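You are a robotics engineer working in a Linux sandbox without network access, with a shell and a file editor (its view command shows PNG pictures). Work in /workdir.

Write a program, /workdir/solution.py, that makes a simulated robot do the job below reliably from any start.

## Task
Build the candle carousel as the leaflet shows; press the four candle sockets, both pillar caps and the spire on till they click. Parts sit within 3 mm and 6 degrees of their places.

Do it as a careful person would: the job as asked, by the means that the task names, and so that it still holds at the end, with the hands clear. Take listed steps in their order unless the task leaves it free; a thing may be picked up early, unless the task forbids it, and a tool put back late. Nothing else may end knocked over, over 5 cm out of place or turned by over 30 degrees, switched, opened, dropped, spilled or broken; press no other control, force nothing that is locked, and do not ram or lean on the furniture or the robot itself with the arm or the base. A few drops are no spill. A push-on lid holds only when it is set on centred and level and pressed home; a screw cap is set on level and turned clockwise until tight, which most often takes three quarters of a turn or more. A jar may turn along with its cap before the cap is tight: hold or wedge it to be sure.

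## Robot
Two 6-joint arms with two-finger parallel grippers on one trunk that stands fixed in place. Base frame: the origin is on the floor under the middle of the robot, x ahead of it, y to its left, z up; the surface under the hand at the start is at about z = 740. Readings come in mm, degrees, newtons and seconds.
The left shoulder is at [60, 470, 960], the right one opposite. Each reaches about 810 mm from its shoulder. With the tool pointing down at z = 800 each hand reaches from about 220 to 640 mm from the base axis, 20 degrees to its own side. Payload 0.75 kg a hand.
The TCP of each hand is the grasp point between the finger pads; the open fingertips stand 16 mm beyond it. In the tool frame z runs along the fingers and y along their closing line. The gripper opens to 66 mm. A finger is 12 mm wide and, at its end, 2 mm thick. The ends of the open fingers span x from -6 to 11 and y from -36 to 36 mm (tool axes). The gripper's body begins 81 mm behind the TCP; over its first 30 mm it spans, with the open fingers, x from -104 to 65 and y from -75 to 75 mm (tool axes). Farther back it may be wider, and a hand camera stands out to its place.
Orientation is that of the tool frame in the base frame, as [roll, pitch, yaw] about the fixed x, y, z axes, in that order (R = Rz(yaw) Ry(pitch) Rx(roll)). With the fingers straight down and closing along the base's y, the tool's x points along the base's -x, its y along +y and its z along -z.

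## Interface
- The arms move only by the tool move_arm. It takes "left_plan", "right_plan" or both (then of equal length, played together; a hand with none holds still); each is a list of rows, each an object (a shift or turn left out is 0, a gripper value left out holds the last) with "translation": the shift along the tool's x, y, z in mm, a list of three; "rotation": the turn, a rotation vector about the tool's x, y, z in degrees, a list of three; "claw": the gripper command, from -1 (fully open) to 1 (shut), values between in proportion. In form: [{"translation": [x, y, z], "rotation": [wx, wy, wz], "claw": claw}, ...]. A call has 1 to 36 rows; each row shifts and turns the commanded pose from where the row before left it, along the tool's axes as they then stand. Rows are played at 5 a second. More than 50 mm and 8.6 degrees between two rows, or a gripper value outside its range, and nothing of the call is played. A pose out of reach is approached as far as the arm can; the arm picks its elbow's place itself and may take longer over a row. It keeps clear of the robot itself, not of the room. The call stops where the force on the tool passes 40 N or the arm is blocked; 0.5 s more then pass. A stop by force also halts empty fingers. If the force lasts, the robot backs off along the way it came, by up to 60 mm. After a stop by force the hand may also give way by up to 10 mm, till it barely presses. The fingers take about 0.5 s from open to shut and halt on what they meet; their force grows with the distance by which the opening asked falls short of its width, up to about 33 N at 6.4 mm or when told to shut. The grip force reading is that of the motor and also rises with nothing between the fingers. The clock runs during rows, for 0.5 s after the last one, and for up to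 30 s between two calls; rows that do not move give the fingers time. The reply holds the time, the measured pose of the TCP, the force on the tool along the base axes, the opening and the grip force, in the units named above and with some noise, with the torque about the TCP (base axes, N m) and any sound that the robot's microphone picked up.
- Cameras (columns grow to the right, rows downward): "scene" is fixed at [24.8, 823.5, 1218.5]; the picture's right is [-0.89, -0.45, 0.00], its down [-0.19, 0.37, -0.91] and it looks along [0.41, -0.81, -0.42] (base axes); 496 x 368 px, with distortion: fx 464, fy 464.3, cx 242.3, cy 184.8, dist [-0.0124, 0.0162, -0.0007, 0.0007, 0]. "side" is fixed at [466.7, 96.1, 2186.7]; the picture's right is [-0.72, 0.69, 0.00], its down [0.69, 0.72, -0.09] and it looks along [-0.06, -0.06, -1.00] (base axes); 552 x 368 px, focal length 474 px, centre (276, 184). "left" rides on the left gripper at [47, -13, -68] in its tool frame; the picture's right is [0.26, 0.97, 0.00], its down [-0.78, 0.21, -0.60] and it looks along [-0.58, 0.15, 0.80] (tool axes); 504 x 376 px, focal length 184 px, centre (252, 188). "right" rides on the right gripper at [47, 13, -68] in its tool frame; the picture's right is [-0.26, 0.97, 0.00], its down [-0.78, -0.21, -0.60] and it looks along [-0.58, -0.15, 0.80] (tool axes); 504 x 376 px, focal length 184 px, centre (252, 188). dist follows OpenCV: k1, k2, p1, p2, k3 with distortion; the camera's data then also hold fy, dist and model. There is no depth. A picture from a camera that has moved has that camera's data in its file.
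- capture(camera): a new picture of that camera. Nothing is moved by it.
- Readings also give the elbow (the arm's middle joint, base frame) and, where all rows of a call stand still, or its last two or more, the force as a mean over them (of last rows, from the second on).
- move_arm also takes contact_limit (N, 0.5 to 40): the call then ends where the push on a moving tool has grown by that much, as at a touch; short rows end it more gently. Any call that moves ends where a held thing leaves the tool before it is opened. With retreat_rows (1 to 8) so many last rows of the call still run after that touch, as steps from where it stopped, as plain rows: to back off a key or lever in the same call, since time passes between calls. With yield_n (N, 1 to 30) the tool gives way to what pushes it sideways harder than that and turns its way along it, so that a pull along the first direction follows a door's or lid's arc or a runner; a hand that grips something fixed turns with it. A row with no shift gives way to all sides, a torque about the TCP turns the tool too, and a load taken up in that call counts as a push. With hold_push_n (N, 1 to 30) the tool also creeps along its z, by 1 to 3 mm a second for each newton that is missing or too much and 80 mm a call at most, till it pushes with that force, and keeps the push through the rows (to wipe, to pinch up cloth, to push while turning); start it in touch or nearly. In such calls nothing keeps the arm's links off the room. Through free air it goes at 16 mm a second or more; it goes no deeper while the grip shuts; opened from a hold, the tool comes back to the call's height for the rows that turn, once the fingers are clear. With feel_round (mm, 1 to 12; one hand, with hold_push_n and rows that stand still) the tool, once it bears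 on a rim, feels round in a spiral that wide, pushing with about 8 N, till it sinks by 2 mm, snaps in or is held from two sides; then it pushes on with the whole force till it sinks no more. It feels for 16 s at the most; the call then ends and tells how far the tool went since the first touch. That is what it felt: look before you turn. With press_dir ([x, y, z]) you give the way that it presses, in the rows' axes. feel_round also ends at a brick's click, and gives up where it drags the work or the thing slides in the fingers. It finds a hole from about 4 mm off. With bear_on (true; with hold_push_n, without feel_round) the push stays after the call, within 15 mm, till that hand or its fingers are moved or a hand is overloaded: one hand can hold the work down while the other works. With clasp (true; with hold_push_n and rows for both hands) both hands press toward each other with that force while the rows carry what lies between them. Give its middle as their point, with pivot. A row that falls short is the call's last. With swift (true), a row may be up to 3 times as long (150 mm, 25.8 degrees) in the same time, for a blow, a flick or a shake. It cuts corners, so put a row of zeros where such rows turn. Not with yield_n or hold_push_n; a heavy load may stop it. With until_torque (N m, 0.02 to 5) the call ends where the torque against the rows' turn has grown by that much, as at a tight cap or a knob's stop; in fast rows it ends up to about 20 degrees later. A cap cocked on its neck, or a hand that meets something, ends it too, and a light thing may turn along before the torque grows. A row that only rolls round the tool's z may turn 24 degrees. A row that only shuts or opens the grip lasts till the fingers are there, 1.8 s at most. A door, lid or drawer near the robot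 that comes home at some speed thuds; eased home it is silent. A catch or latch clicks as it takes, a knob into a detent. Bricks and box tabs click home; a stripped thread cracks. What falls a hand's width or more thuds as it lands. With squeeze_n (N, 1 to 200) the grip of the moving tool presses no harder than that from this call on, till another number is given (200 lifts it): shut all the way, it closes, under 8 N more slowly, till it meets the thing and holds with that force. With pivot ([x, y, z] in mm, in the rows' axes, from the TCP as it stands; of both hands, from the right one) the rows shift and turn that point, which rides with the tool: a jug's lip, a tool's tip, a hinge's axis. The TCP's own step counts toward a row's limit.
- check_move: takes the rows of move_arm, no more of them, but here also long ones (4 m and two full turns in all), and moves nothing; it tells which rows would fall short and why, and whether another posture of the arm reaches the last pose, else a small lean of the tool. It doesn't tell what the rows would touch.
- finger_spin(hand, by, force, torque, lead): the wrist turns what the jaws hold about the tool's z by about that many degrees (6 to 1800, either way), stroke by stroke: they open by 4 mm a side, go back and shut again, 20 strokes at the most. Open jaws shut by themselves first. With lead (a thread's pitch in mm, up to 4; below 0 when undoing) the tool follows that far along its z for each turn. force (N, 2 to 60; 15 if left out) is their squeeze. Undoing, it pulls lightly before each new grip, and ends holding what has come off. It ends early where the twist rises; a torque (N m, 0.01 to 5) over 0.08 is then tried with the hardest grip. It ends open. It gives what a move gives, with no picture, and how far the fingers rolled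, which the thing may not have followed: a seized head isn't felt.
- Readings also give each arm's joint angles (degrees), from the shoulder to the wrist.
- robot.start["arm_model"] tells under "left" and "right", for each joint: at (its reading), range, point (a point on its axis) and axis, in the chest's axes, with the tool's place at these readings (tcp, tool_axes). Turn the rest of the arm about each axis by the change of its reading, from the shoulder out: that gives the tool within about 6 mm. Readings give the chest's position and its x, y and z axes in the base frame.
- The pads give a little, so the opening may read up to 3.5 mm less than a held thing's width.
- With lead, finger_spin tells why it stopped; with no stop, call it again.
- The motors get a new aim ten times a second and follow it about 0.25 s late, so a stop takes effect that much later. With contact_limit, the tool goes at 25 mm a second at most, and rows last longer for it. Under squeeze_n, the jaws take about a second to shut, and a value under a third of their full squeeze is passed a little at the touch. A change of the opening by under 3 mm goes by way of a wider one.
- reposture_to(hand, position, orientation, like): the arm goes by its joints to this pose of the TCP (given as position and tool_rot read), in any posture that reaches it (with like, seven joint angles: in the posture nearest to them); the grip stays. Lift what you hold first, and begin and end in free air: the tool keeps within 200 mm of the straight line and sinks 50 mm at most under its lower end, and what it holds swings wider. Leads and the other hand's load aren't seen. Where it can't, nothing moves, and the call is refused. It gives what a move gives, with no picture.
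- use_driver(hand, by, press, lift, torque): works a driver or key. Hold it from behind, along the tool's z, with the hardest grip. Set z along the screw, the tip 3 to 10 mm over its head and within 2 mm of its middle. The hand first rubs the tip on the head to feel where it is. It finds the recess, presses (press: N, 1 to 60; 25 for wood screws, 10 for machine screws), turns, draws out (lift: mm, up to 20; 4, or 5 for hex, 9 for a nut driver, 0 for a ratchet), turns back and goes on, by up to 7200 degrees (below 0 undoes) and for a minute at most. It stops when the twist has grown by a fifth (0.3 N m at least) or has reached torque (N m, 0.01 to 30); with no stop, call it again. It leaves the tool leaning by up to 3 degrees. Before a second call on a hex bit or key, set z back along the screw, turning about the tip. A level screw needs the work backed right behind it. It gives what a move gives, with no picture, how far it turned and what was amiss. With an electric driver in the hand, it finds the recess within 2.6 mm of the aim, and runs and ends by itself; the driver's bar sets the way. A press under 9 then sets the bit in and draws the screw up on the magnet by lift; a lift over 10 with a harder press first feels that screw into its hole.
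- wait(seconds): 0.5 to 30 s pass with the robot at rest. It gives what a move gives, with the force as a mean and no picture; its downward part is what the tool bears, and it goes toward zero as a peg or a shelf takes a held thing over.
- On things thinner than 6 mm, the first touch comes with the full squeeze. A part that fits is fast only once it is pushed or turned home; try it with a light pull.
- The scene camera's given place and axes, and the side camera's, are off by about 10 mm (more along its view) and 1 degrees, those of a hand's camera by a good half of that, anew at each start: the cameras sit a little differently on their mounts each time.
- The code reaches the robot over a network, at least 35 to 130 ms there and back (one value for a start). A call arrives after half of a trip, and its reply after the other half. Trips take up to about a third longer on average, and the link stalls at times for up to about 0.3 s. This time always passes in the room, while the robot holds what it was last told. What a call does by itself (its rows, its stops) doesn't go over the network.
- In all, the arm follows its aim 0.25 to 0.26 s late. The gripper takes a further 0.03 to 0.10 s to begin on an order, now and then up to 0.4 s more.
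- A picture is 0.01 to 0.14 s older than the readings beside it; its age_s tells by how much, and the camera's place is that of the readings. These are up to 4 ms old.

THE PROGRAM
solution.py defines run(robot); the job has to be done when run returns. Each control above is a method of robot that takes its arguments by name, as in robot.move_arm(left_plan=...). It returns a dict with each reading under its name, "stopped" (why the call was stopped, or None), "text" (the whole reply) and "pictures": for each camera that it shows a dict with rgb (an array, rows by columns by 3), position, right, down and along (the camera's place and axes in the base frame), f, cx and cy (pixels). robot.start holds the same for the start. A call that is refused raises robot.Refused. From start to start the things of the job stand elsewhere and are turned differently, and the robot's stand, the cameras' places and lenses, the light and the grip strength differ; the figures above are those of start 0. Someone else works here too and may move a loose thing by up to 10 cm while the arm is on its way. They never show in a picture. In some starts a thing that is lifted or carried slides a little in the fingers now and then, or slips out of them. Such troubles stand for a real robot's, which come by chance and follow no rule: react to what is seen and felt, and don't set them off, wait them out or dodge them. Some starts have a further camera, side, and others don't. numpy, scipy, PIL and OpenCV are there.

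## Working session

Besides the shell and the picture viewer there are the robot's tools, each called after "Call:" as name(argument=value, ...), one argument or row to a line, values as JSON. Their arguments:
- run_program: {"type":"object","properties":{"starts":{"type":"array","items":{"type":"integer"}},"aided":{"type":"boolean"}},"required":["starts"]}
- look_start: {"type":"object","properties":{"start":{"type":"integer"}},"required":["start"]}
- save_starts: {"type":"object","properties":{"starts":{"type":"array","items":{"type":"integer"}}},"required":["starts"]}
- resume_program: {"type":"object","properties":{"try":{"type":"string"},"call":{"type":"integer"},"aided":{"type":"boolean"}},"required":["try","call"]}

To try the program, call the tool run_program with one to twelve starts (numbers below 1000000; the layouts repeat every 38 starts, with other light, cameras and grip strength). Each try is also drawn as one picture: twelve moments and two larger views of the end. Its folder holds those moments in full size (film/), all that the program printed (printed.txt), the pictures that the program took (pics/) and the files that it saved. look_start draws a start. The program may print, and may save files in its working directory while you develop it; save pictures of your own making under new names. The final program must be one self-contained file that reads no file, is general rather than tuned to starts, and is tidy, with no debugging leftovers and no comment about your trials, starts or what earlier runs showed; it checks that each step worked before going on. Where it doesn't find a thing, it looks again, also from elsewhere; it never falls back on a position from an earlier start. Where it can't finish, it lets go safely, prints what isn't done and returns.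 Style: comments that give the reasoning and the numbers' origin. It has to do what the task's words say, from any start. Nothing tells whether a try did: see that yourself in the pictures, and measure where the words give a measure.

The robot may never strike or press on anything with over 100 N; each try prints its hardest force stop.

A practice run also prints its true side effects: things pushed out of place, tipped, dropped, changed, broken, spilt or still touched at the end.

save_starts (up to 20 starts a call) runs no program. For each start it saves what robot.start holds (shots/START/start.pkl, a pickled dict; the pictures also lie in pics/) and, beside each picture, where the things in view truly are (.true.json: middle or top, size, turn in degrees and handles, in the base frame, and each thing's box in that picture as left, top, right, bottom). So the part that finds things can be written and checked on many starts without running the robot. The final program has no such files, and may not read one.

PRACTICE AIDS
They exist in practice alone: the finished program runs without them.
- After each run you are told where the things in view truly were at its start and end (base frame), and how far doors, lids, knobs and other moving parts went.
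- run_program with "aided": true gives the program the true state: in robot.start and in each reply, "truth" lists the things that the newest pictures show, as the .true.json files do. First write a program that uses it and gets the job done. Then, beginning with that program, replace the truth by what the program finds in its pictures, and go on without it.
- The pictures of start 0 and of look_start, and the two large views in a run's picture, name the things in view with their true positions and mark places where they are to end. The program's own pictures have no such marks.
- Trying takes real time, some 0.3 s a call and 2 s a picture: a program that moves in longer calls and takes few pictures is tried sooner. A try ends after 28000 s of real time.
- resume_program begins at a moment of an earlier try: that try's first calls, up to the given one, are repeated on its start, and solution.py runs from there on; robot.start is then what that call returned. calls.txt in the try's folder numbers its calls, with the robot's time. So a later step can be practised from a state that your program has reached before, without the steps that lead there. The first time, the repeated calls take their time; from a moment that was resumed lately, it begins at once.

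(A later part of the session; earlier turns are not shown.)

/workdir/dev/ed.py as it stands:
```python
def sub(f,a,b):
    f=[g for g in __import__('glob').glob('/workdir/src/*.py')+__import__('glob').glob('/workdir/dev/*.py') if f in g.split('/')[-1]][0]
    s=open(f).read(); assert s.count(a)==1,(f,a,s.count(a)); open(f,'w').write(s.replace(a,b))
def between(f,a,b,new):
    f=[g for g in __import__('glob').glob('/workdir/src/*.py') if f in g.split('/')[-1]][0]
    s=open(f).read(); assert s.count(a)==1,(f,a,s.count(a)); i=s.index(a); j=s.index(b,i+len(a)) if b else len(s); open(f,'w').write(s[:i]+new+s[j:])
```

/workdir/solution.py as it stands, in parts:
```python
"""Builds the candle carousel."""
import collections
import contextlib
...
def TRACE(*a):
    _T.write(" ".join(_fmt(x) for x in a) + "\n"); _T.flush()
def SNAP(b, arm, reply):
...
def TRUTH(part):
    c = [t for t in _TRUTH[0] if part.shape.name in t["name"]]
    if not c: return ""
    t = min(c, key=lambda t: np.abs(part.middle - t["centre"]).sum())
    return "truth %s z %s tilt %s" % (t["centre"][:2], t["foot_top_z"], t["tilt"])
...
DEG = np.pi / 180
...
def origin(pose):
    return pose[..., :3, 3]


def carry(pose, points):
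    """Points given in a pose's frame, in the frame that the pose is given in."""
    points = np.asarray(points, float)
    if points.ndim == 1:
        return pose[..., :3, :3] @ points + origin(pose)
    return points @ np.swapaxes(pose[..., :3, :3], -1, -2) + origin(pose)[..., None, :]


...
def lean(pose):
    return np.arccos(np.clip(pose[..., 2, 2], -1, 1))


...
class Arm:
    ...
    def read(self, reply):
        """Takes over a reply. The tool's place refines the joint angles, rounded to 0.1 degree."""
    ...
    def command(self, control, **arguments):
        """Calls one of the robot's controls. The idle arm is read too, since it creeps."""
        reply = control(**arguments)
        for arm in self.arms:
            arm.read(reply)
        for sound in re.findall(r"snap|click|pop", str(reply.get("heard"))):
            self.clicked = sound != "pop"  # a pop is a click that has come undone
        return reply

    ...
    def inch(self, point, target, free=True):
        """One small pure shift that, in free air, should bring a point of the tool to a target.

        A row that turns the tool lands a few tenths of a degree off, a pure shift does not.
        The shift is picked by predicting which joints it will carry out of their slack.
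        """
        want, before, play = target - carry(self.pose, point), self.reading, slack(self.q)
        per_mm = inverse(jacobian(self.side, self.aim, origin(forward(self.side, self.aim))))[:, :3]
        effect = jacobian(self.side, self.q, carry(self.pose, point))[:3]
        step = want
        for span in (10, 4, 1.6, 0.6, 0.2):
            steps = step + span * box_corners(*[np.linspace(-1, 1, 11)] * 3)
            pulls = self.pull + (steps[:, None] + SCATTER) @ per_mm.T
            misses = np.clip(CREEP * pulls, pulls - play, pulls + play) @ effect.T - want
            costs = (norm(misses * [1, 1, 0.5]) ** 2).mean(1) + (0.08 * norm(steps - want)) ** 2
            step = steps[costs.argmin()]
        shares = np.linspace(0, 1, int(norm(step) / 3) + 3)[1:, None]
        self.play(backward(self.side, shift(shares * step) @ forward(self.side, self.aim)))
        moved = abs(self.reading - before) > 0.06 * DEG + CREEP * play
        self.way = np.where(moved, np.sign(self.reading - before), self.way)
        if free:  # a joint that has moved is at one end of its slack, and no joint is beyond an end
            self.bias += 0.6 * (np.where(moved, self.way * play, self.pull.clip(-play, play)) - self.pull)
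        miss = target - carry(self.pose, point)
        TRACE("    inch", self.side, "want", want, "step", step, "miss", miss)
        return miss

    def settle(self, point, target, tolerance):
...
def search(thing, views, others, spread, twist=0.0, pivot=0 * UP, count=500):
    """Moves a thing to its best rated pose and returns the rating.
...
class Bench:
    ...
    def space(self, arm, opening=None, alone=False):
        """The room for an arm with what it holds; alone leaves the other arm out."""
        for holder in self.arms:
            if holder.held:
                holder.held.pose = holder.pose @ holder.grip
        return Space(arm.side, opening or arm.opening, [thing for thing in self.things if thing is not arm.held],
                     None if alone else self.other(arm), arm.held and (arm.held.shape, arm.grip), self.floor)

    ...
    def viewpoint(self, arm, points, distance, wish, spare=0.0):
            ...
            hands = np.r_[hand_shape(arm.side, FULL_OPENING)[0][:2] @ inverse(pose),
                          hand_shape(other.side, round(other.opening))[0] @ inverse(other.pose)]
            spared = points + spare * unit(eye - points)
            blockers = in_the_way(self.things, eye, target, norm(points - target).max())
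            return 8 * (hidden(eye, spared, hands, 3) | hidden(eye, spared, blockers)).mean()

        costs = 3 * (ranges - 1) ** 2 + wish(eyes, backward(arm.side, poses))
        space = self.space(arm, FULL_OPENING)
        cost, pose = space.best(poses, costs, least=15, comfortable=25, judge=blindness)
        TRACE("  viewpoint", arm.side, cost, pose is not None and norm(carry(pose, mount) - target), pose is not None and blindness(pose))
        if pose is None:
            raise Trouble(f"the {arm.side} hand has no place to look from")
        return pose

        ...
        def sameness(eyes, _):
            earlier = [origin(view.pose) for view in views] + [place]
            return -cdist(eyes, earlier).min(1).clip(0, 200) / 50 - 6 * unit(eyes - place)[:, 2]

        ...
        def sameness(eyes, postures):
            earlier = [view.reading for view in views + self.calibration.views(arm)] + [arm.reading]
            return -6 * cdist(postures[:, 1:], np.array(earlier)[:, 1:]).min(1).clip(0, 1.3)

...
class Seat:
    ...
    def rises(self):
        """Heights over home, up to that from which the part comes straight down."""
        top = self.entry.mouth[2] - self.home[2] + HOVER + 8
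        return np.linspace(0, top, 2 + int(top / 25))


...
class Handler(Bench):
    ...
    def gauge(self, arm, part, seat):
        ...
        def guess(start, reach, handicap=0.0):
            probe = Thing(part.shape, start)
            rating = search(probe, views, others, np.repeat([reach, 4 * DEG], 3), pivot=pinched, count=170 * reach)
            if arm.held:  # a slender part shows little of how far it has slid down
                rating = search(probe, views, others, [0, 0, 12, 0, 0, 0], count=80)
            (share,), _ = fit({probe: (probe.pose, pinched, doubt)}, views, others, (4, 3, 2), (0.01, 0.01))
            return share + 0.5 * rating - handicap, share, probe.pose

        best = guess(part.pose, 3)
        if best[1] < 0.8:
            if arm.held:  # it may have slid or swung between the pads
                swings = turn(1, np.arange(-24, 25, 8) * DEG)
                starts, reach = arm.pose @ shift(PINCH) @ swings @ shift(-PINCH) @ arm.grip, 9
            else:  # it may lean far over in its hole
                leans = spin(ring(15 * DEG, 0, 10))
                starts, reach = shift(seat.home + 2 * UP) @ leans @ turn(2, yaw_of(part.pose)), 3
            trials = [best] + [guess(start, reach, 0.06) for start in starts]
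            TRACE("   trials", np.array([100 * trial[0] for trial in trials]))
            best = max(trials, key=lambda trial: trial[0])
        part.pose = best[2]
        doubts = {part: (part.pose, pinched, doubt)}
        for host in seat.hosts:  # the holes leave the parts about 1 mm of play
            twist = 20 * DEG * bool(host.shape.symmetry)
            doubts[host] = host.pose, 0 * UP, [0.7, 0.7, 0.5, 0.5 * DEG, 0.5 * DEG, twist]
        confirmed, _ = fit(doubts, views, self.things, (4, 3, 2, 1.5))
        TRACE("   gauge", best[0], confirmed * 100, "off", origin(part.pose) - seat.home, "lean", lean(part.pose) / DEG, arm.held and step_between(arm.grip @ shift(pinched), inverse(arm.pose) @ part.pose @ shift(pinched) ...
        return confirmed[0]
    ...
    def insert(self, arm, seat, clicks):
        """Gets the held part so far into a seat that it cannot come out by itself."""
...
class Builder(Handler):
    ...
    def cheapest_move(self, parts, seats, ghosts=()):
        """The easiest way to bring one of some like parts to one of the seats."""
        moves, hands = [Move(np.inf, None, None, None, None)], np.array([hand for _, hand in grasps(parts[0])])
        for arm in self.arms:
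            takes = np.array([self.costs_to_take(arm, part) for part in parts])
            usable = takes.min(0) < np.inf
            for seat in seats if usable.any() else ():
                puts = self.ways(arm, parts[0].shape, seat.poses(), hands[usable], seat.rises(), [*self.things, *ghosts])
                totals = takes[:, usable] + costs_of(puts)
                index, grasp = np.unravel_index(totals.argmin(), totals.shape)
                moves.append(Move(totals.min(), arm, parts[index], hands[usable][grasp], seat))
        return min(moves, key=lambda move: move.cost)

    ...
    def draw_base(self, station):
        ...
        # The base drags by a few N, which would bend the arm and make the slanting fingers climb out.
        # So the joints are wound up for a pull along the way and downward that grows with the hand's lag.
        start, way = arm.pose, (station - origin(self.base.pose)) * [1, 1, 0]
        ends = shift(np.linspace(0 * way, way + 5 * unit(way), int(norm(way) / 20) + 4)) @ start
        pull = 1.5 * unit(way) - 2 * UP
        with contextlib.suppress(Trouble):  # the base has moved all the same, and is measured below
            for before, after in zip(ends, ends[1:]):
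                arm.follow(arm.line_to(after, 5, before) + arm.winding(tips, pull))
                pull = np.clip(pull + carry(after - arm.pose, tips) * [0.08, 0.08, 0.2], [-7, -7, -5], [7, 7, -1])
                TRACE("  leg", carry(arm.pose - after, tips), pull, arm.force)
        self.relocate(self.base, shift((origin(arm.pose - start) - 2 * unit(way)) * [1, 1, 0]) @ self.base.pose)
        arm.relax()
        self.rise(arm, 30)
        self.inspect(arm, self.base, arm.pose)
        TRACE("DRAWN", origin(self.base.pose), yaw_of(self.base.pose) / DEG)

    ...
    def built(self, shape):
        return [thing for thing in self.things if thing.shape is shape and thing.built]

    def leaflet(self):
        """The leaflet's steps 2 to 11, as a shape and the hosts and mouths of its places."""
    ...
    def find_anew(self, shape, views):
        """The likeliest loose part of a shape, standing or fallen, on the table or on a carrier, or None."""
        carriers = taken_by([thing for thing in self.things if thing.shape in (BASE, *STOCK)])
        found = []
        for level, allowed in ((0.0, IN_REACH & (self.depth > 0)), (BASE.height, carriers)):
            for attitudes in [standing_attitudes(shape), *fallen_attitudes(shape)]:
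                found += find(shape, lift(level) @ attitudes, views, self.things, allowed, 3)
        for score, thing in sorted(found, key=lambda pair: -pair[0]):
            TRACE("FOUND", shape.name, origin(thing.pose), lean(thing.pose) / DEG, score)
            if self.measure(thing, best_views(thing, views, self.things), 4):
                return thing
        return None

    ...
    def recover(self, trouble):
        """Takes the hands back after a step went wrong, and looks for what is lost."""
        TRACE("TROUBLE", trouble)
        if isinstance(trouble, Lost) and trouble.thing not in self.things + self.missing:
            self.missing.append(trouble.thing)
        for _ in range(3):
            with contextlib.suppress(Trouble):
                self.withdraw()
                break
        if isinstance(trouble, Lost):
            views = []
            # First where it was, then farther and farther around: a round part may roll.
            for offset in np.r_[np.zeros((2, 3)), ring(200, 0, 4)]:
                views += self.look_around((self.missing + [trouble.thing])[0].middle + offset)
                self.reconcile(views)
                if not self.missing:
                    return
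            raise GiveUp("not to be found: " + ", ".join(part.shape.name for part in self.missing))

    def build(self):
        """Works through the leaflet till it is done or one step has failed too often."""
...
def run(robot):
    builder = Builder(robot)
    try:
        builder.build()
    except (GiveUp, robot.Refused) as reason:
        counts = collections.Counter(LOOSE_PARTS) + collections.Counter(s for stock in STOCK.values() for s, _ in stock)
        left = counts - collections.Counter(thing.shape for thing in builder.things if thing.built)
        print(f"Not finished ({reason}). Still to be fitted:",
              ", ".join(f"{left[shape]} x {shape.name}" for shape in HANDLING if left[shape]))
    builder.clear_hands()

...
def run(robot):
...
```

```bash
cd /workdir && python - <<'EOF'
import sys; sys.path.insert(0,'dev')
from ed import *
sub('p9','[-7, -7, -5], [7, 7, -1])','[-7, -7, -4], [7, 7, -1])')
sub('p0','"""Builds the candle carousel."""\n','''"""Builds the candle carousel in the order of its leaflet.

The holes leave about 1 mm of play, while the arms' readings are several mm and degrees off.
So all that has to be exact is measured with the hands' cameras, by fitting models of the
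parts to the edges in the pictures:

1. Both hands look over the table, and each arm is calibrated on its sightings of the base.
2. The base is slid to where both arms reach all of its holes.
3. One hand takes a part and holds it over its place while the other looks on from the side.
   The part is lined up by both pictures, lowered by feel and, if it has to click, pressed.
4. A part counts as built once it has clicked or is seen in its place. After a setback the
   hands draw back, look for whatever has moved or fallen, and go on from there.
"""
''')
sub('p2_','''        miss = target - carry(self.pose, point)
        TRACE("    inch", self.side, "want", want, "step", step, "miss", miss)
        return miss
''','''        TRACE("    inch", self.side, "want", want, "step", step, "miss", target - carry(self.pose, point))
        return target - carry(self.pose, point)
''')
sub('p7','''        cost, pose = space.best(poses, costs, least=15, comfortable=25, judge=blindness)
        TRACE("  viewpoint", arm.side, cost, pose''','''        _, pose = space.best(poses, costs, least=15, comfortable=25, judge=blindness)
        TRACE("  viewpoint", arm.side, pose''')
sub('p9','''        for score, thing in sorted(found, key=lambda pair: -pair[0]):
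            TRACE("FOUND", shape.name, origin(thing.pose), lean(thing.pose) / DEG, score)''','''        for _, thing in sorted(found, key=lambda pair: -pair[0]):
            TRACE("FOUND", shape.name, origin(thing.pose), lean(thing.pose) / DEG, _)''')
sub('p8','''            trials = [best] + [guess(start, reach, 0.06) for start in starts]
            TRACE("   trials", np.array([100 * trial[0] for trial in trials]))
            best = max(trials, key=lambda trial: trial[0])''','''            guesses = [best] + [guess(start, reach, 0.06) for start in starts]
            TRACE("   trials", np.array([100 * trial[0] for trial in guesses]))
            best = max(guesses, key=lambda result: result[0])''')
sub('p9','''        TRACE("TROUBLE", trouble)
''','''        TRACE("TROUBLE", trouble)
        print(f"Setback: {trouble}.")
''')
sub('p9','''        builder.build()
    except''','''        builder.build()
        print("The carousel is built.")
    except''')
EOF
cat > dev/final.py <<'EOF'
"""Builds the final solution.py from src/ (tracing stripped) and lints it."""
import ast, glob, re, sys, builtins
parts = []
for f in sorted(glob.glob('/workdir/src/p*.py')):
    lines = [l for l in open(f).read().split('\n') if not re.match(r'\s*(TRACE|SNAP)\(', l)]
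    parts.append('\n'.join(lines).strip('\n'))
text = parts[0] + '\n\n' + '\n\n\n'.join(parts[1:]) + '\n'
assert not re.search(r'TRACE|SNAP|TRUTH|truth|\n\n\n\n| +\n|\t', text), re.search(r'.{30}(TRACE|SNAP|TRUTH|truth|\n\n\n\n| +\n|\t)', text, re.S)
tree = ast.parse(text)
for i, l in enumerate(text.split('\n'), 1):
    if len(l) > 120: print('long', i, len(l), l.strip()[:60])
loads = {n.id for n in ast.walk(tree) if isinstance(n, ast.Name) and isinstance(n.ctx, ast.Load)}
attrs = {n.attr for n in ast.walk(tree) if isinstance(n, ast.Attribute) and isinstance(n.ctx, ast.Load)}
stores = {n.id for n in ast.walk(tree) if isinstance(n, ast.Name) and not isinstance(n.ctx, ast.Load)}
stores |= {n.name for n in ast.walk(tree) if isinstance(n, (ast.FunctionDef, ast.ClassDef, ast.ExceptHandler))}
stores |= {n.arg for n in ast.walk(tree) if isinstance(n, ast.arg)}
imports = {(n.asname or n.name) for n in ast.walk(tree) if isinstance(n, ast.alias)}
print('undefined', loads - stores - imports - set(dir(builtins)))
print('unused imports', imports - loads)
for node in tree.body:
    names = [node.name] if isinstance(node, (ast.FunctionDef, ast.ClassDef)) else [n.id for t in getattr(node, 'targets', []) for n in ast.walk(t) if isinstance(n, ast.Name)]
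    for name in names:
        if name not in loads and name != 'run': print('unused global', name)
    if isinstance(node, ast.ClassDef):
        for m in node.body:
            if isinstance(m, ast.FunctionDef) and m.name not in attrs and not m.name.startswith('__'): print('unused method', node.name, m.name)
print('unused attrs', {n.attr for n in ast.walk(tree) if isinstance(n, ast.Attribute) and isinstance(n.ctx, ast.Store)} - attrs)
for fn in ast.walk(tree):
    if isinstance(fn, ast.FunctionDef):
        l = {n.id for n in ast.walk(fn) if isinstance(n, ast.Name) and isinstance(n.ctx, ast.Load)}
        s = {n.id for n in ast.walk(fn) if isinstance(n, ast.Name) and isinstance(n.ctx, ast.Store)} | {a.arg for a in fn.args.args}
        if s - l - {'_', 'self'}: print('unused local', fn.name, s - l - {'_', 'self'})
open(sys.argv[1] if len(sys.argv) > 1 else '/workdir/solution.py', 'w').write(text)
print(len(text.split('\n')), 'lines')
EOF
python dev/final.py tmp/final.py; grep -n -i "trial\|\bruns\?\b\|\bstarts\?\b\|earlier\|practice\|debug\|print(" tmp/final.py | grep -v "start)" | cut -c1-170
```

```text
long 1920 121 puts = self.ways(arm, parts[0].shape, seat.poses(), hands[us
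undefined set()
unused imports set()
unused attrs set()
unused local sameness {'eyes'}
2342 lines
109:def step_between(start, end):
110:    """The step for which nudged(start, step) is end."""
111:    rotation = Rotation.from_matrix(end[:3, :3] @ start[:3, :3].T)
137:# Kinematics. The link lengths are those of robot.start["arm_model"].
337:    def line_to(self, goal, stride, start=None):
339:        start = self.pose if start is None else start
340:        step = step_between(start, goal)
343:        return backward(self.side, nudged(start, shares[:, None] * step))
565:# What stands in each rack at the start, and where.
652:    start = (solids[..., :3] @ eye + solids[..., 3] - grow).T.astype(np.float32)
654:    crossing = -start[..., None] / rate
819:    rate, start = scorer(thing, views, others), thing.pose @ shift(pivot)
825:        poses = nudged(start, steps[:, :6]) @ shift(-pivot)
919:def footprint(points, corner, size):
927:    return sum((footprint(thing.skin, GRID[0, 0], GRID.shape[:2]) for thing in things), 0 * GRID[..., 0]) > 0
957:        inner = footprint(carry(attitude, shape.skin), -half * CELL, (2 * half + 1,) * 2)
1008:# arm's joint offsets and camera mount are worked out anew at every start.
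1175:    def route(self, start, goal, extra=0):
1176:        """Postures a few mm apart from start to goal, and the clearance of each.
1181:        nodes = np.r_[[start, goal], self.havens(start, extra), self.havens(goal, extra),
1182:                      [np.r_[q[0], np.array([-5, 75, 0, 90, 0]) * DEG] for q in (start, goal)]]
1192:                return self.route(start, goal, 50)
1213:    run = np.r_[0, np.cumsum(norm(np.diff(path, axis=0) * JOINT_LEVERS))]
1217:    strides = np.sqrt((limits ** 2 + 12 * abs(run - run[:, None])).min(1))
1218:    rows = np.r_[0, np.cumsum(np.diff(run) / strides[1:])]
1332:            earlier = [origin(view.pose) for view in views] + [place]
1333:            return -cdist(eyes, earlier).min(1).clip(0, 200) / 50 - 6 * unit(eyes - place)[:, 2]
1345:        """Looks at the base from postures unlike the earlier ones till count sightings are sound."""
1347:            earlier = [view.reading for view in views + self.calibration.views(arm)] + [arm.reading]
1348:            return -6 * cdist(postures[:, 1:], np.array(earlier)[:, 1:]).min(1).clip(0, 1.3)
1612:    def grab(self, arm, part, pose, earlier):
1619:        # The new picture has to show it on its own: the part may have been moved since the earlier one.
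1620:        if not (self.measure(part, [view], 9) and self.measure(part, [view, earlier], 6)):
1712:        def guess(start, reach, handicap=0.0):
1724:                starts, reach = arm.pose @ shift(PINCH) @ swings @ shift(-PINCH) @ arm.grip, 9
1727:                starts, reach = shift(seat.home + 2 * UP) @ leans @ turn(2, yaw_of(part.pose)), 3
1728:            guesses = [best] + [guess(start, reach, 0.06) for start in starts]
1932:            gaps = cv2.erode(room, footprint(carry(turn(2, yaw or 0), shape.skin), -half * CELL, (2 * half + 1,) * 2))
1970:        start = origin(self.base.pose)
1972:        spots = np.r_[[start], spots[spots[:, 0] < start[0]]]
2009:            start = Space(arm.side, 0, [thing for thing in self.things if thing is not self.base])
2012:            return start.best(shift(carry(self.base.pose, 20 * UP)) @ hands @ shift(-tips), 3 * hands[:, 2, 2], (0, 25),
2032:        start, way = arm.pose, (station - origin(self.base.pose)) * [1, 1, 0]
2033:        ends = shift(np.linspace(0 * way, way + 5 * unit(way), int(norm(way) / 20) + 4)) @ start
2150:                print(f"A {part.shape.name} looks seated, but it gave no click.")
2279:        print(f"Setback: {trouble}.")
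2331:def run(robot):
2335:        print("The carousel is built.")
2339:        print(f"Not finished ({reason}). Still to be fitted:",
```

```bash
cd /workdir && sed -n 1205,1225p tmp/final.py; sed -n 1340,1365p tmp/final.py
```

```text
                gaps = np.interp(np.arange(len(path)), marks, gaps)
                checked[a, b], checked[b, a] = (path, gaps), (path[::-1], gaps[::-1])
                dearness = np.mean(np.maximum(40 / gaps.clip(2), 1) ** 2.5) if gaps.min() > least else np.inf
                costs[a, b] = costs[b, a] = lengths[a, b] * dearness + 30


def paced(path, gaps):
    """Picks the rows of a path: short ones near things, where the arm must not cut corners."""
    run = np.r_[0, np.cumsum(norm(np.diff(path, axis=0) * JOINT_LEVERS))]
    limits = np.clip(0.9 * gaps, 6, 40)
    limits[[0, -1]] = 3
    # A stride grows or shrinks by about 6 mm a row, which keeps the soft joints from swinging.
    strides = np.sqrt((limits ** 2 + 12 * abs(run - run[:, None])).min(1))
    rows = np.r_[0, np.cumsum(np.diff(run) / strides[1:])]
    marks = np.linspace(0, rows[-1], int(rows[-1]) + 2)[1:]
    return np.array([np.interp(marks, rows, angles) for angles in path.T]).T


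# ---------------------------------------------------------------------------
# The bench: both arms, the things known so far, and looking at them.
# ---------------------------------------------------------------------------
                    for _ in range(count):
                        views.append(self.look_from(arm, self.viewpoint(arm, points, 300, sameness, 30)))
        return views

    def calibrate(self, arm, count, distance):
        """Looks at the base from postures unlike the earlier ones till count sightings are sound."""
        def sameness(eyes, postures):
            earlier = [view.reading for view in views + self.calibration.views(arm)] + [arm.reading]
            return -6 * cdist(postures[:, 1:], np.array(earlier)[:, 1:]).min(1).clip(0, 1.3)

        views = []
        while len(self.calibration.views(arm)) < count:
            if len(views) > 2 * count:
                raise Trouble(f"the {arm.side} camera gets no clear pictures of the base")
            self.rest(self.other(arm))
            rim = carry(self.base.pose, ring(85, 20, 12))
            views.append(self.look_from(arm, self.viewpoint(arm, rim, distance, sameness)))
            self.calibration.add(views[-1], self.things)
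        return views

    def stocked(self, pose, rack_shape, views):
        """A rack at a pose with all that belongs in it, and how well the views bear out the latter."""
        rack = Thing(rack_shape, pose)
        stock = [Thing(shape, pose @ slot, rack) for shape, slot in STOCK[rack_shape]]
        expected = np.array([origin(part.pose) for part in stock])
        scores = [search(part, best_views(part, views, stock + [rack], 3), stock + [rack],
```

```bash
cd /workdir && python - <<'EOF'
import sys; sys.path.insert(0,'dev')
from ed import *
sub('p9','''        for arm in self.arms:
            takes = np.array(''','''        obstacles = [*self.things, *ghosts]
        for arm in self.arms:
            takes = np.array(''')
sub('p9','seat.rises(), [*self.things, *ghosts])','seat.rises(), obstacles)')
sub('p7','''        def sameness(eyes, postures):
            earlier = [view.reading''','''        def sameness(_, postures):
            earlier = [view.reading''')
sub('p6','    run = np.r_[0, np.cumsum(','    along = np.r_[0, np.cumsum(')
sub('p6','abs(run - run[:, None])','abs(along - along[:, None])')
sub('p6','np.diff(run)','np.diff(along)')
EOF
python dev/final.py && python -c "
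import solution; print('ok')" && cp solution.py final_v1.py; ls runs/020_start219 | head -20; head -5 runs/020_start219/calls.txt | cut -c1-300; grep -c snap runs/020_start219/calls.txt; ls -d runs/020* runs/021* runs/019*
```

```text
undefined set()
unused imports set()
unused attrs set()
2343 lines
ok
calls.txt
film
film.png
log.pkl
moves.pkl
pics
printed.txt
solution.py
state_110.txt
state_172.txt
state_210.txt
state_251.txt
state_290.txt
state_326.txt
state_362.txt
state_398.txt
state_434.txt
state_467.txt
state_485.txt
state_524.txt
1 0.8 s reposture_to
2 6.8 s move_arm
3 7.5 s reposture_to
4 11.9 s move_arm
5 12.7 s reposture_to
0
runs/019_start164
runs/019_start170
runs/019_start174
runs/019_start175
runs/019_start179
runs/019_start180
runs/019_start181
runs/019_start183
runs/019_start184
runs/019_start186
runs/019_start187
runs/019_start189
runs/020_start190
runs/020_start191
runs/020_start193
runs/020_start196
runs/020_start197
runs/020_start198
runs/020_start200
runs/020_start207
runs/020_start215
runs/020_start217
runs/020_start219
runs/020_start225
runs/021_start153
runs/021_start164
runs/021_start165
runs/021_start178
runs/021_start180
runs/021_start181
runs/021_start183
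runs/021_start189
```

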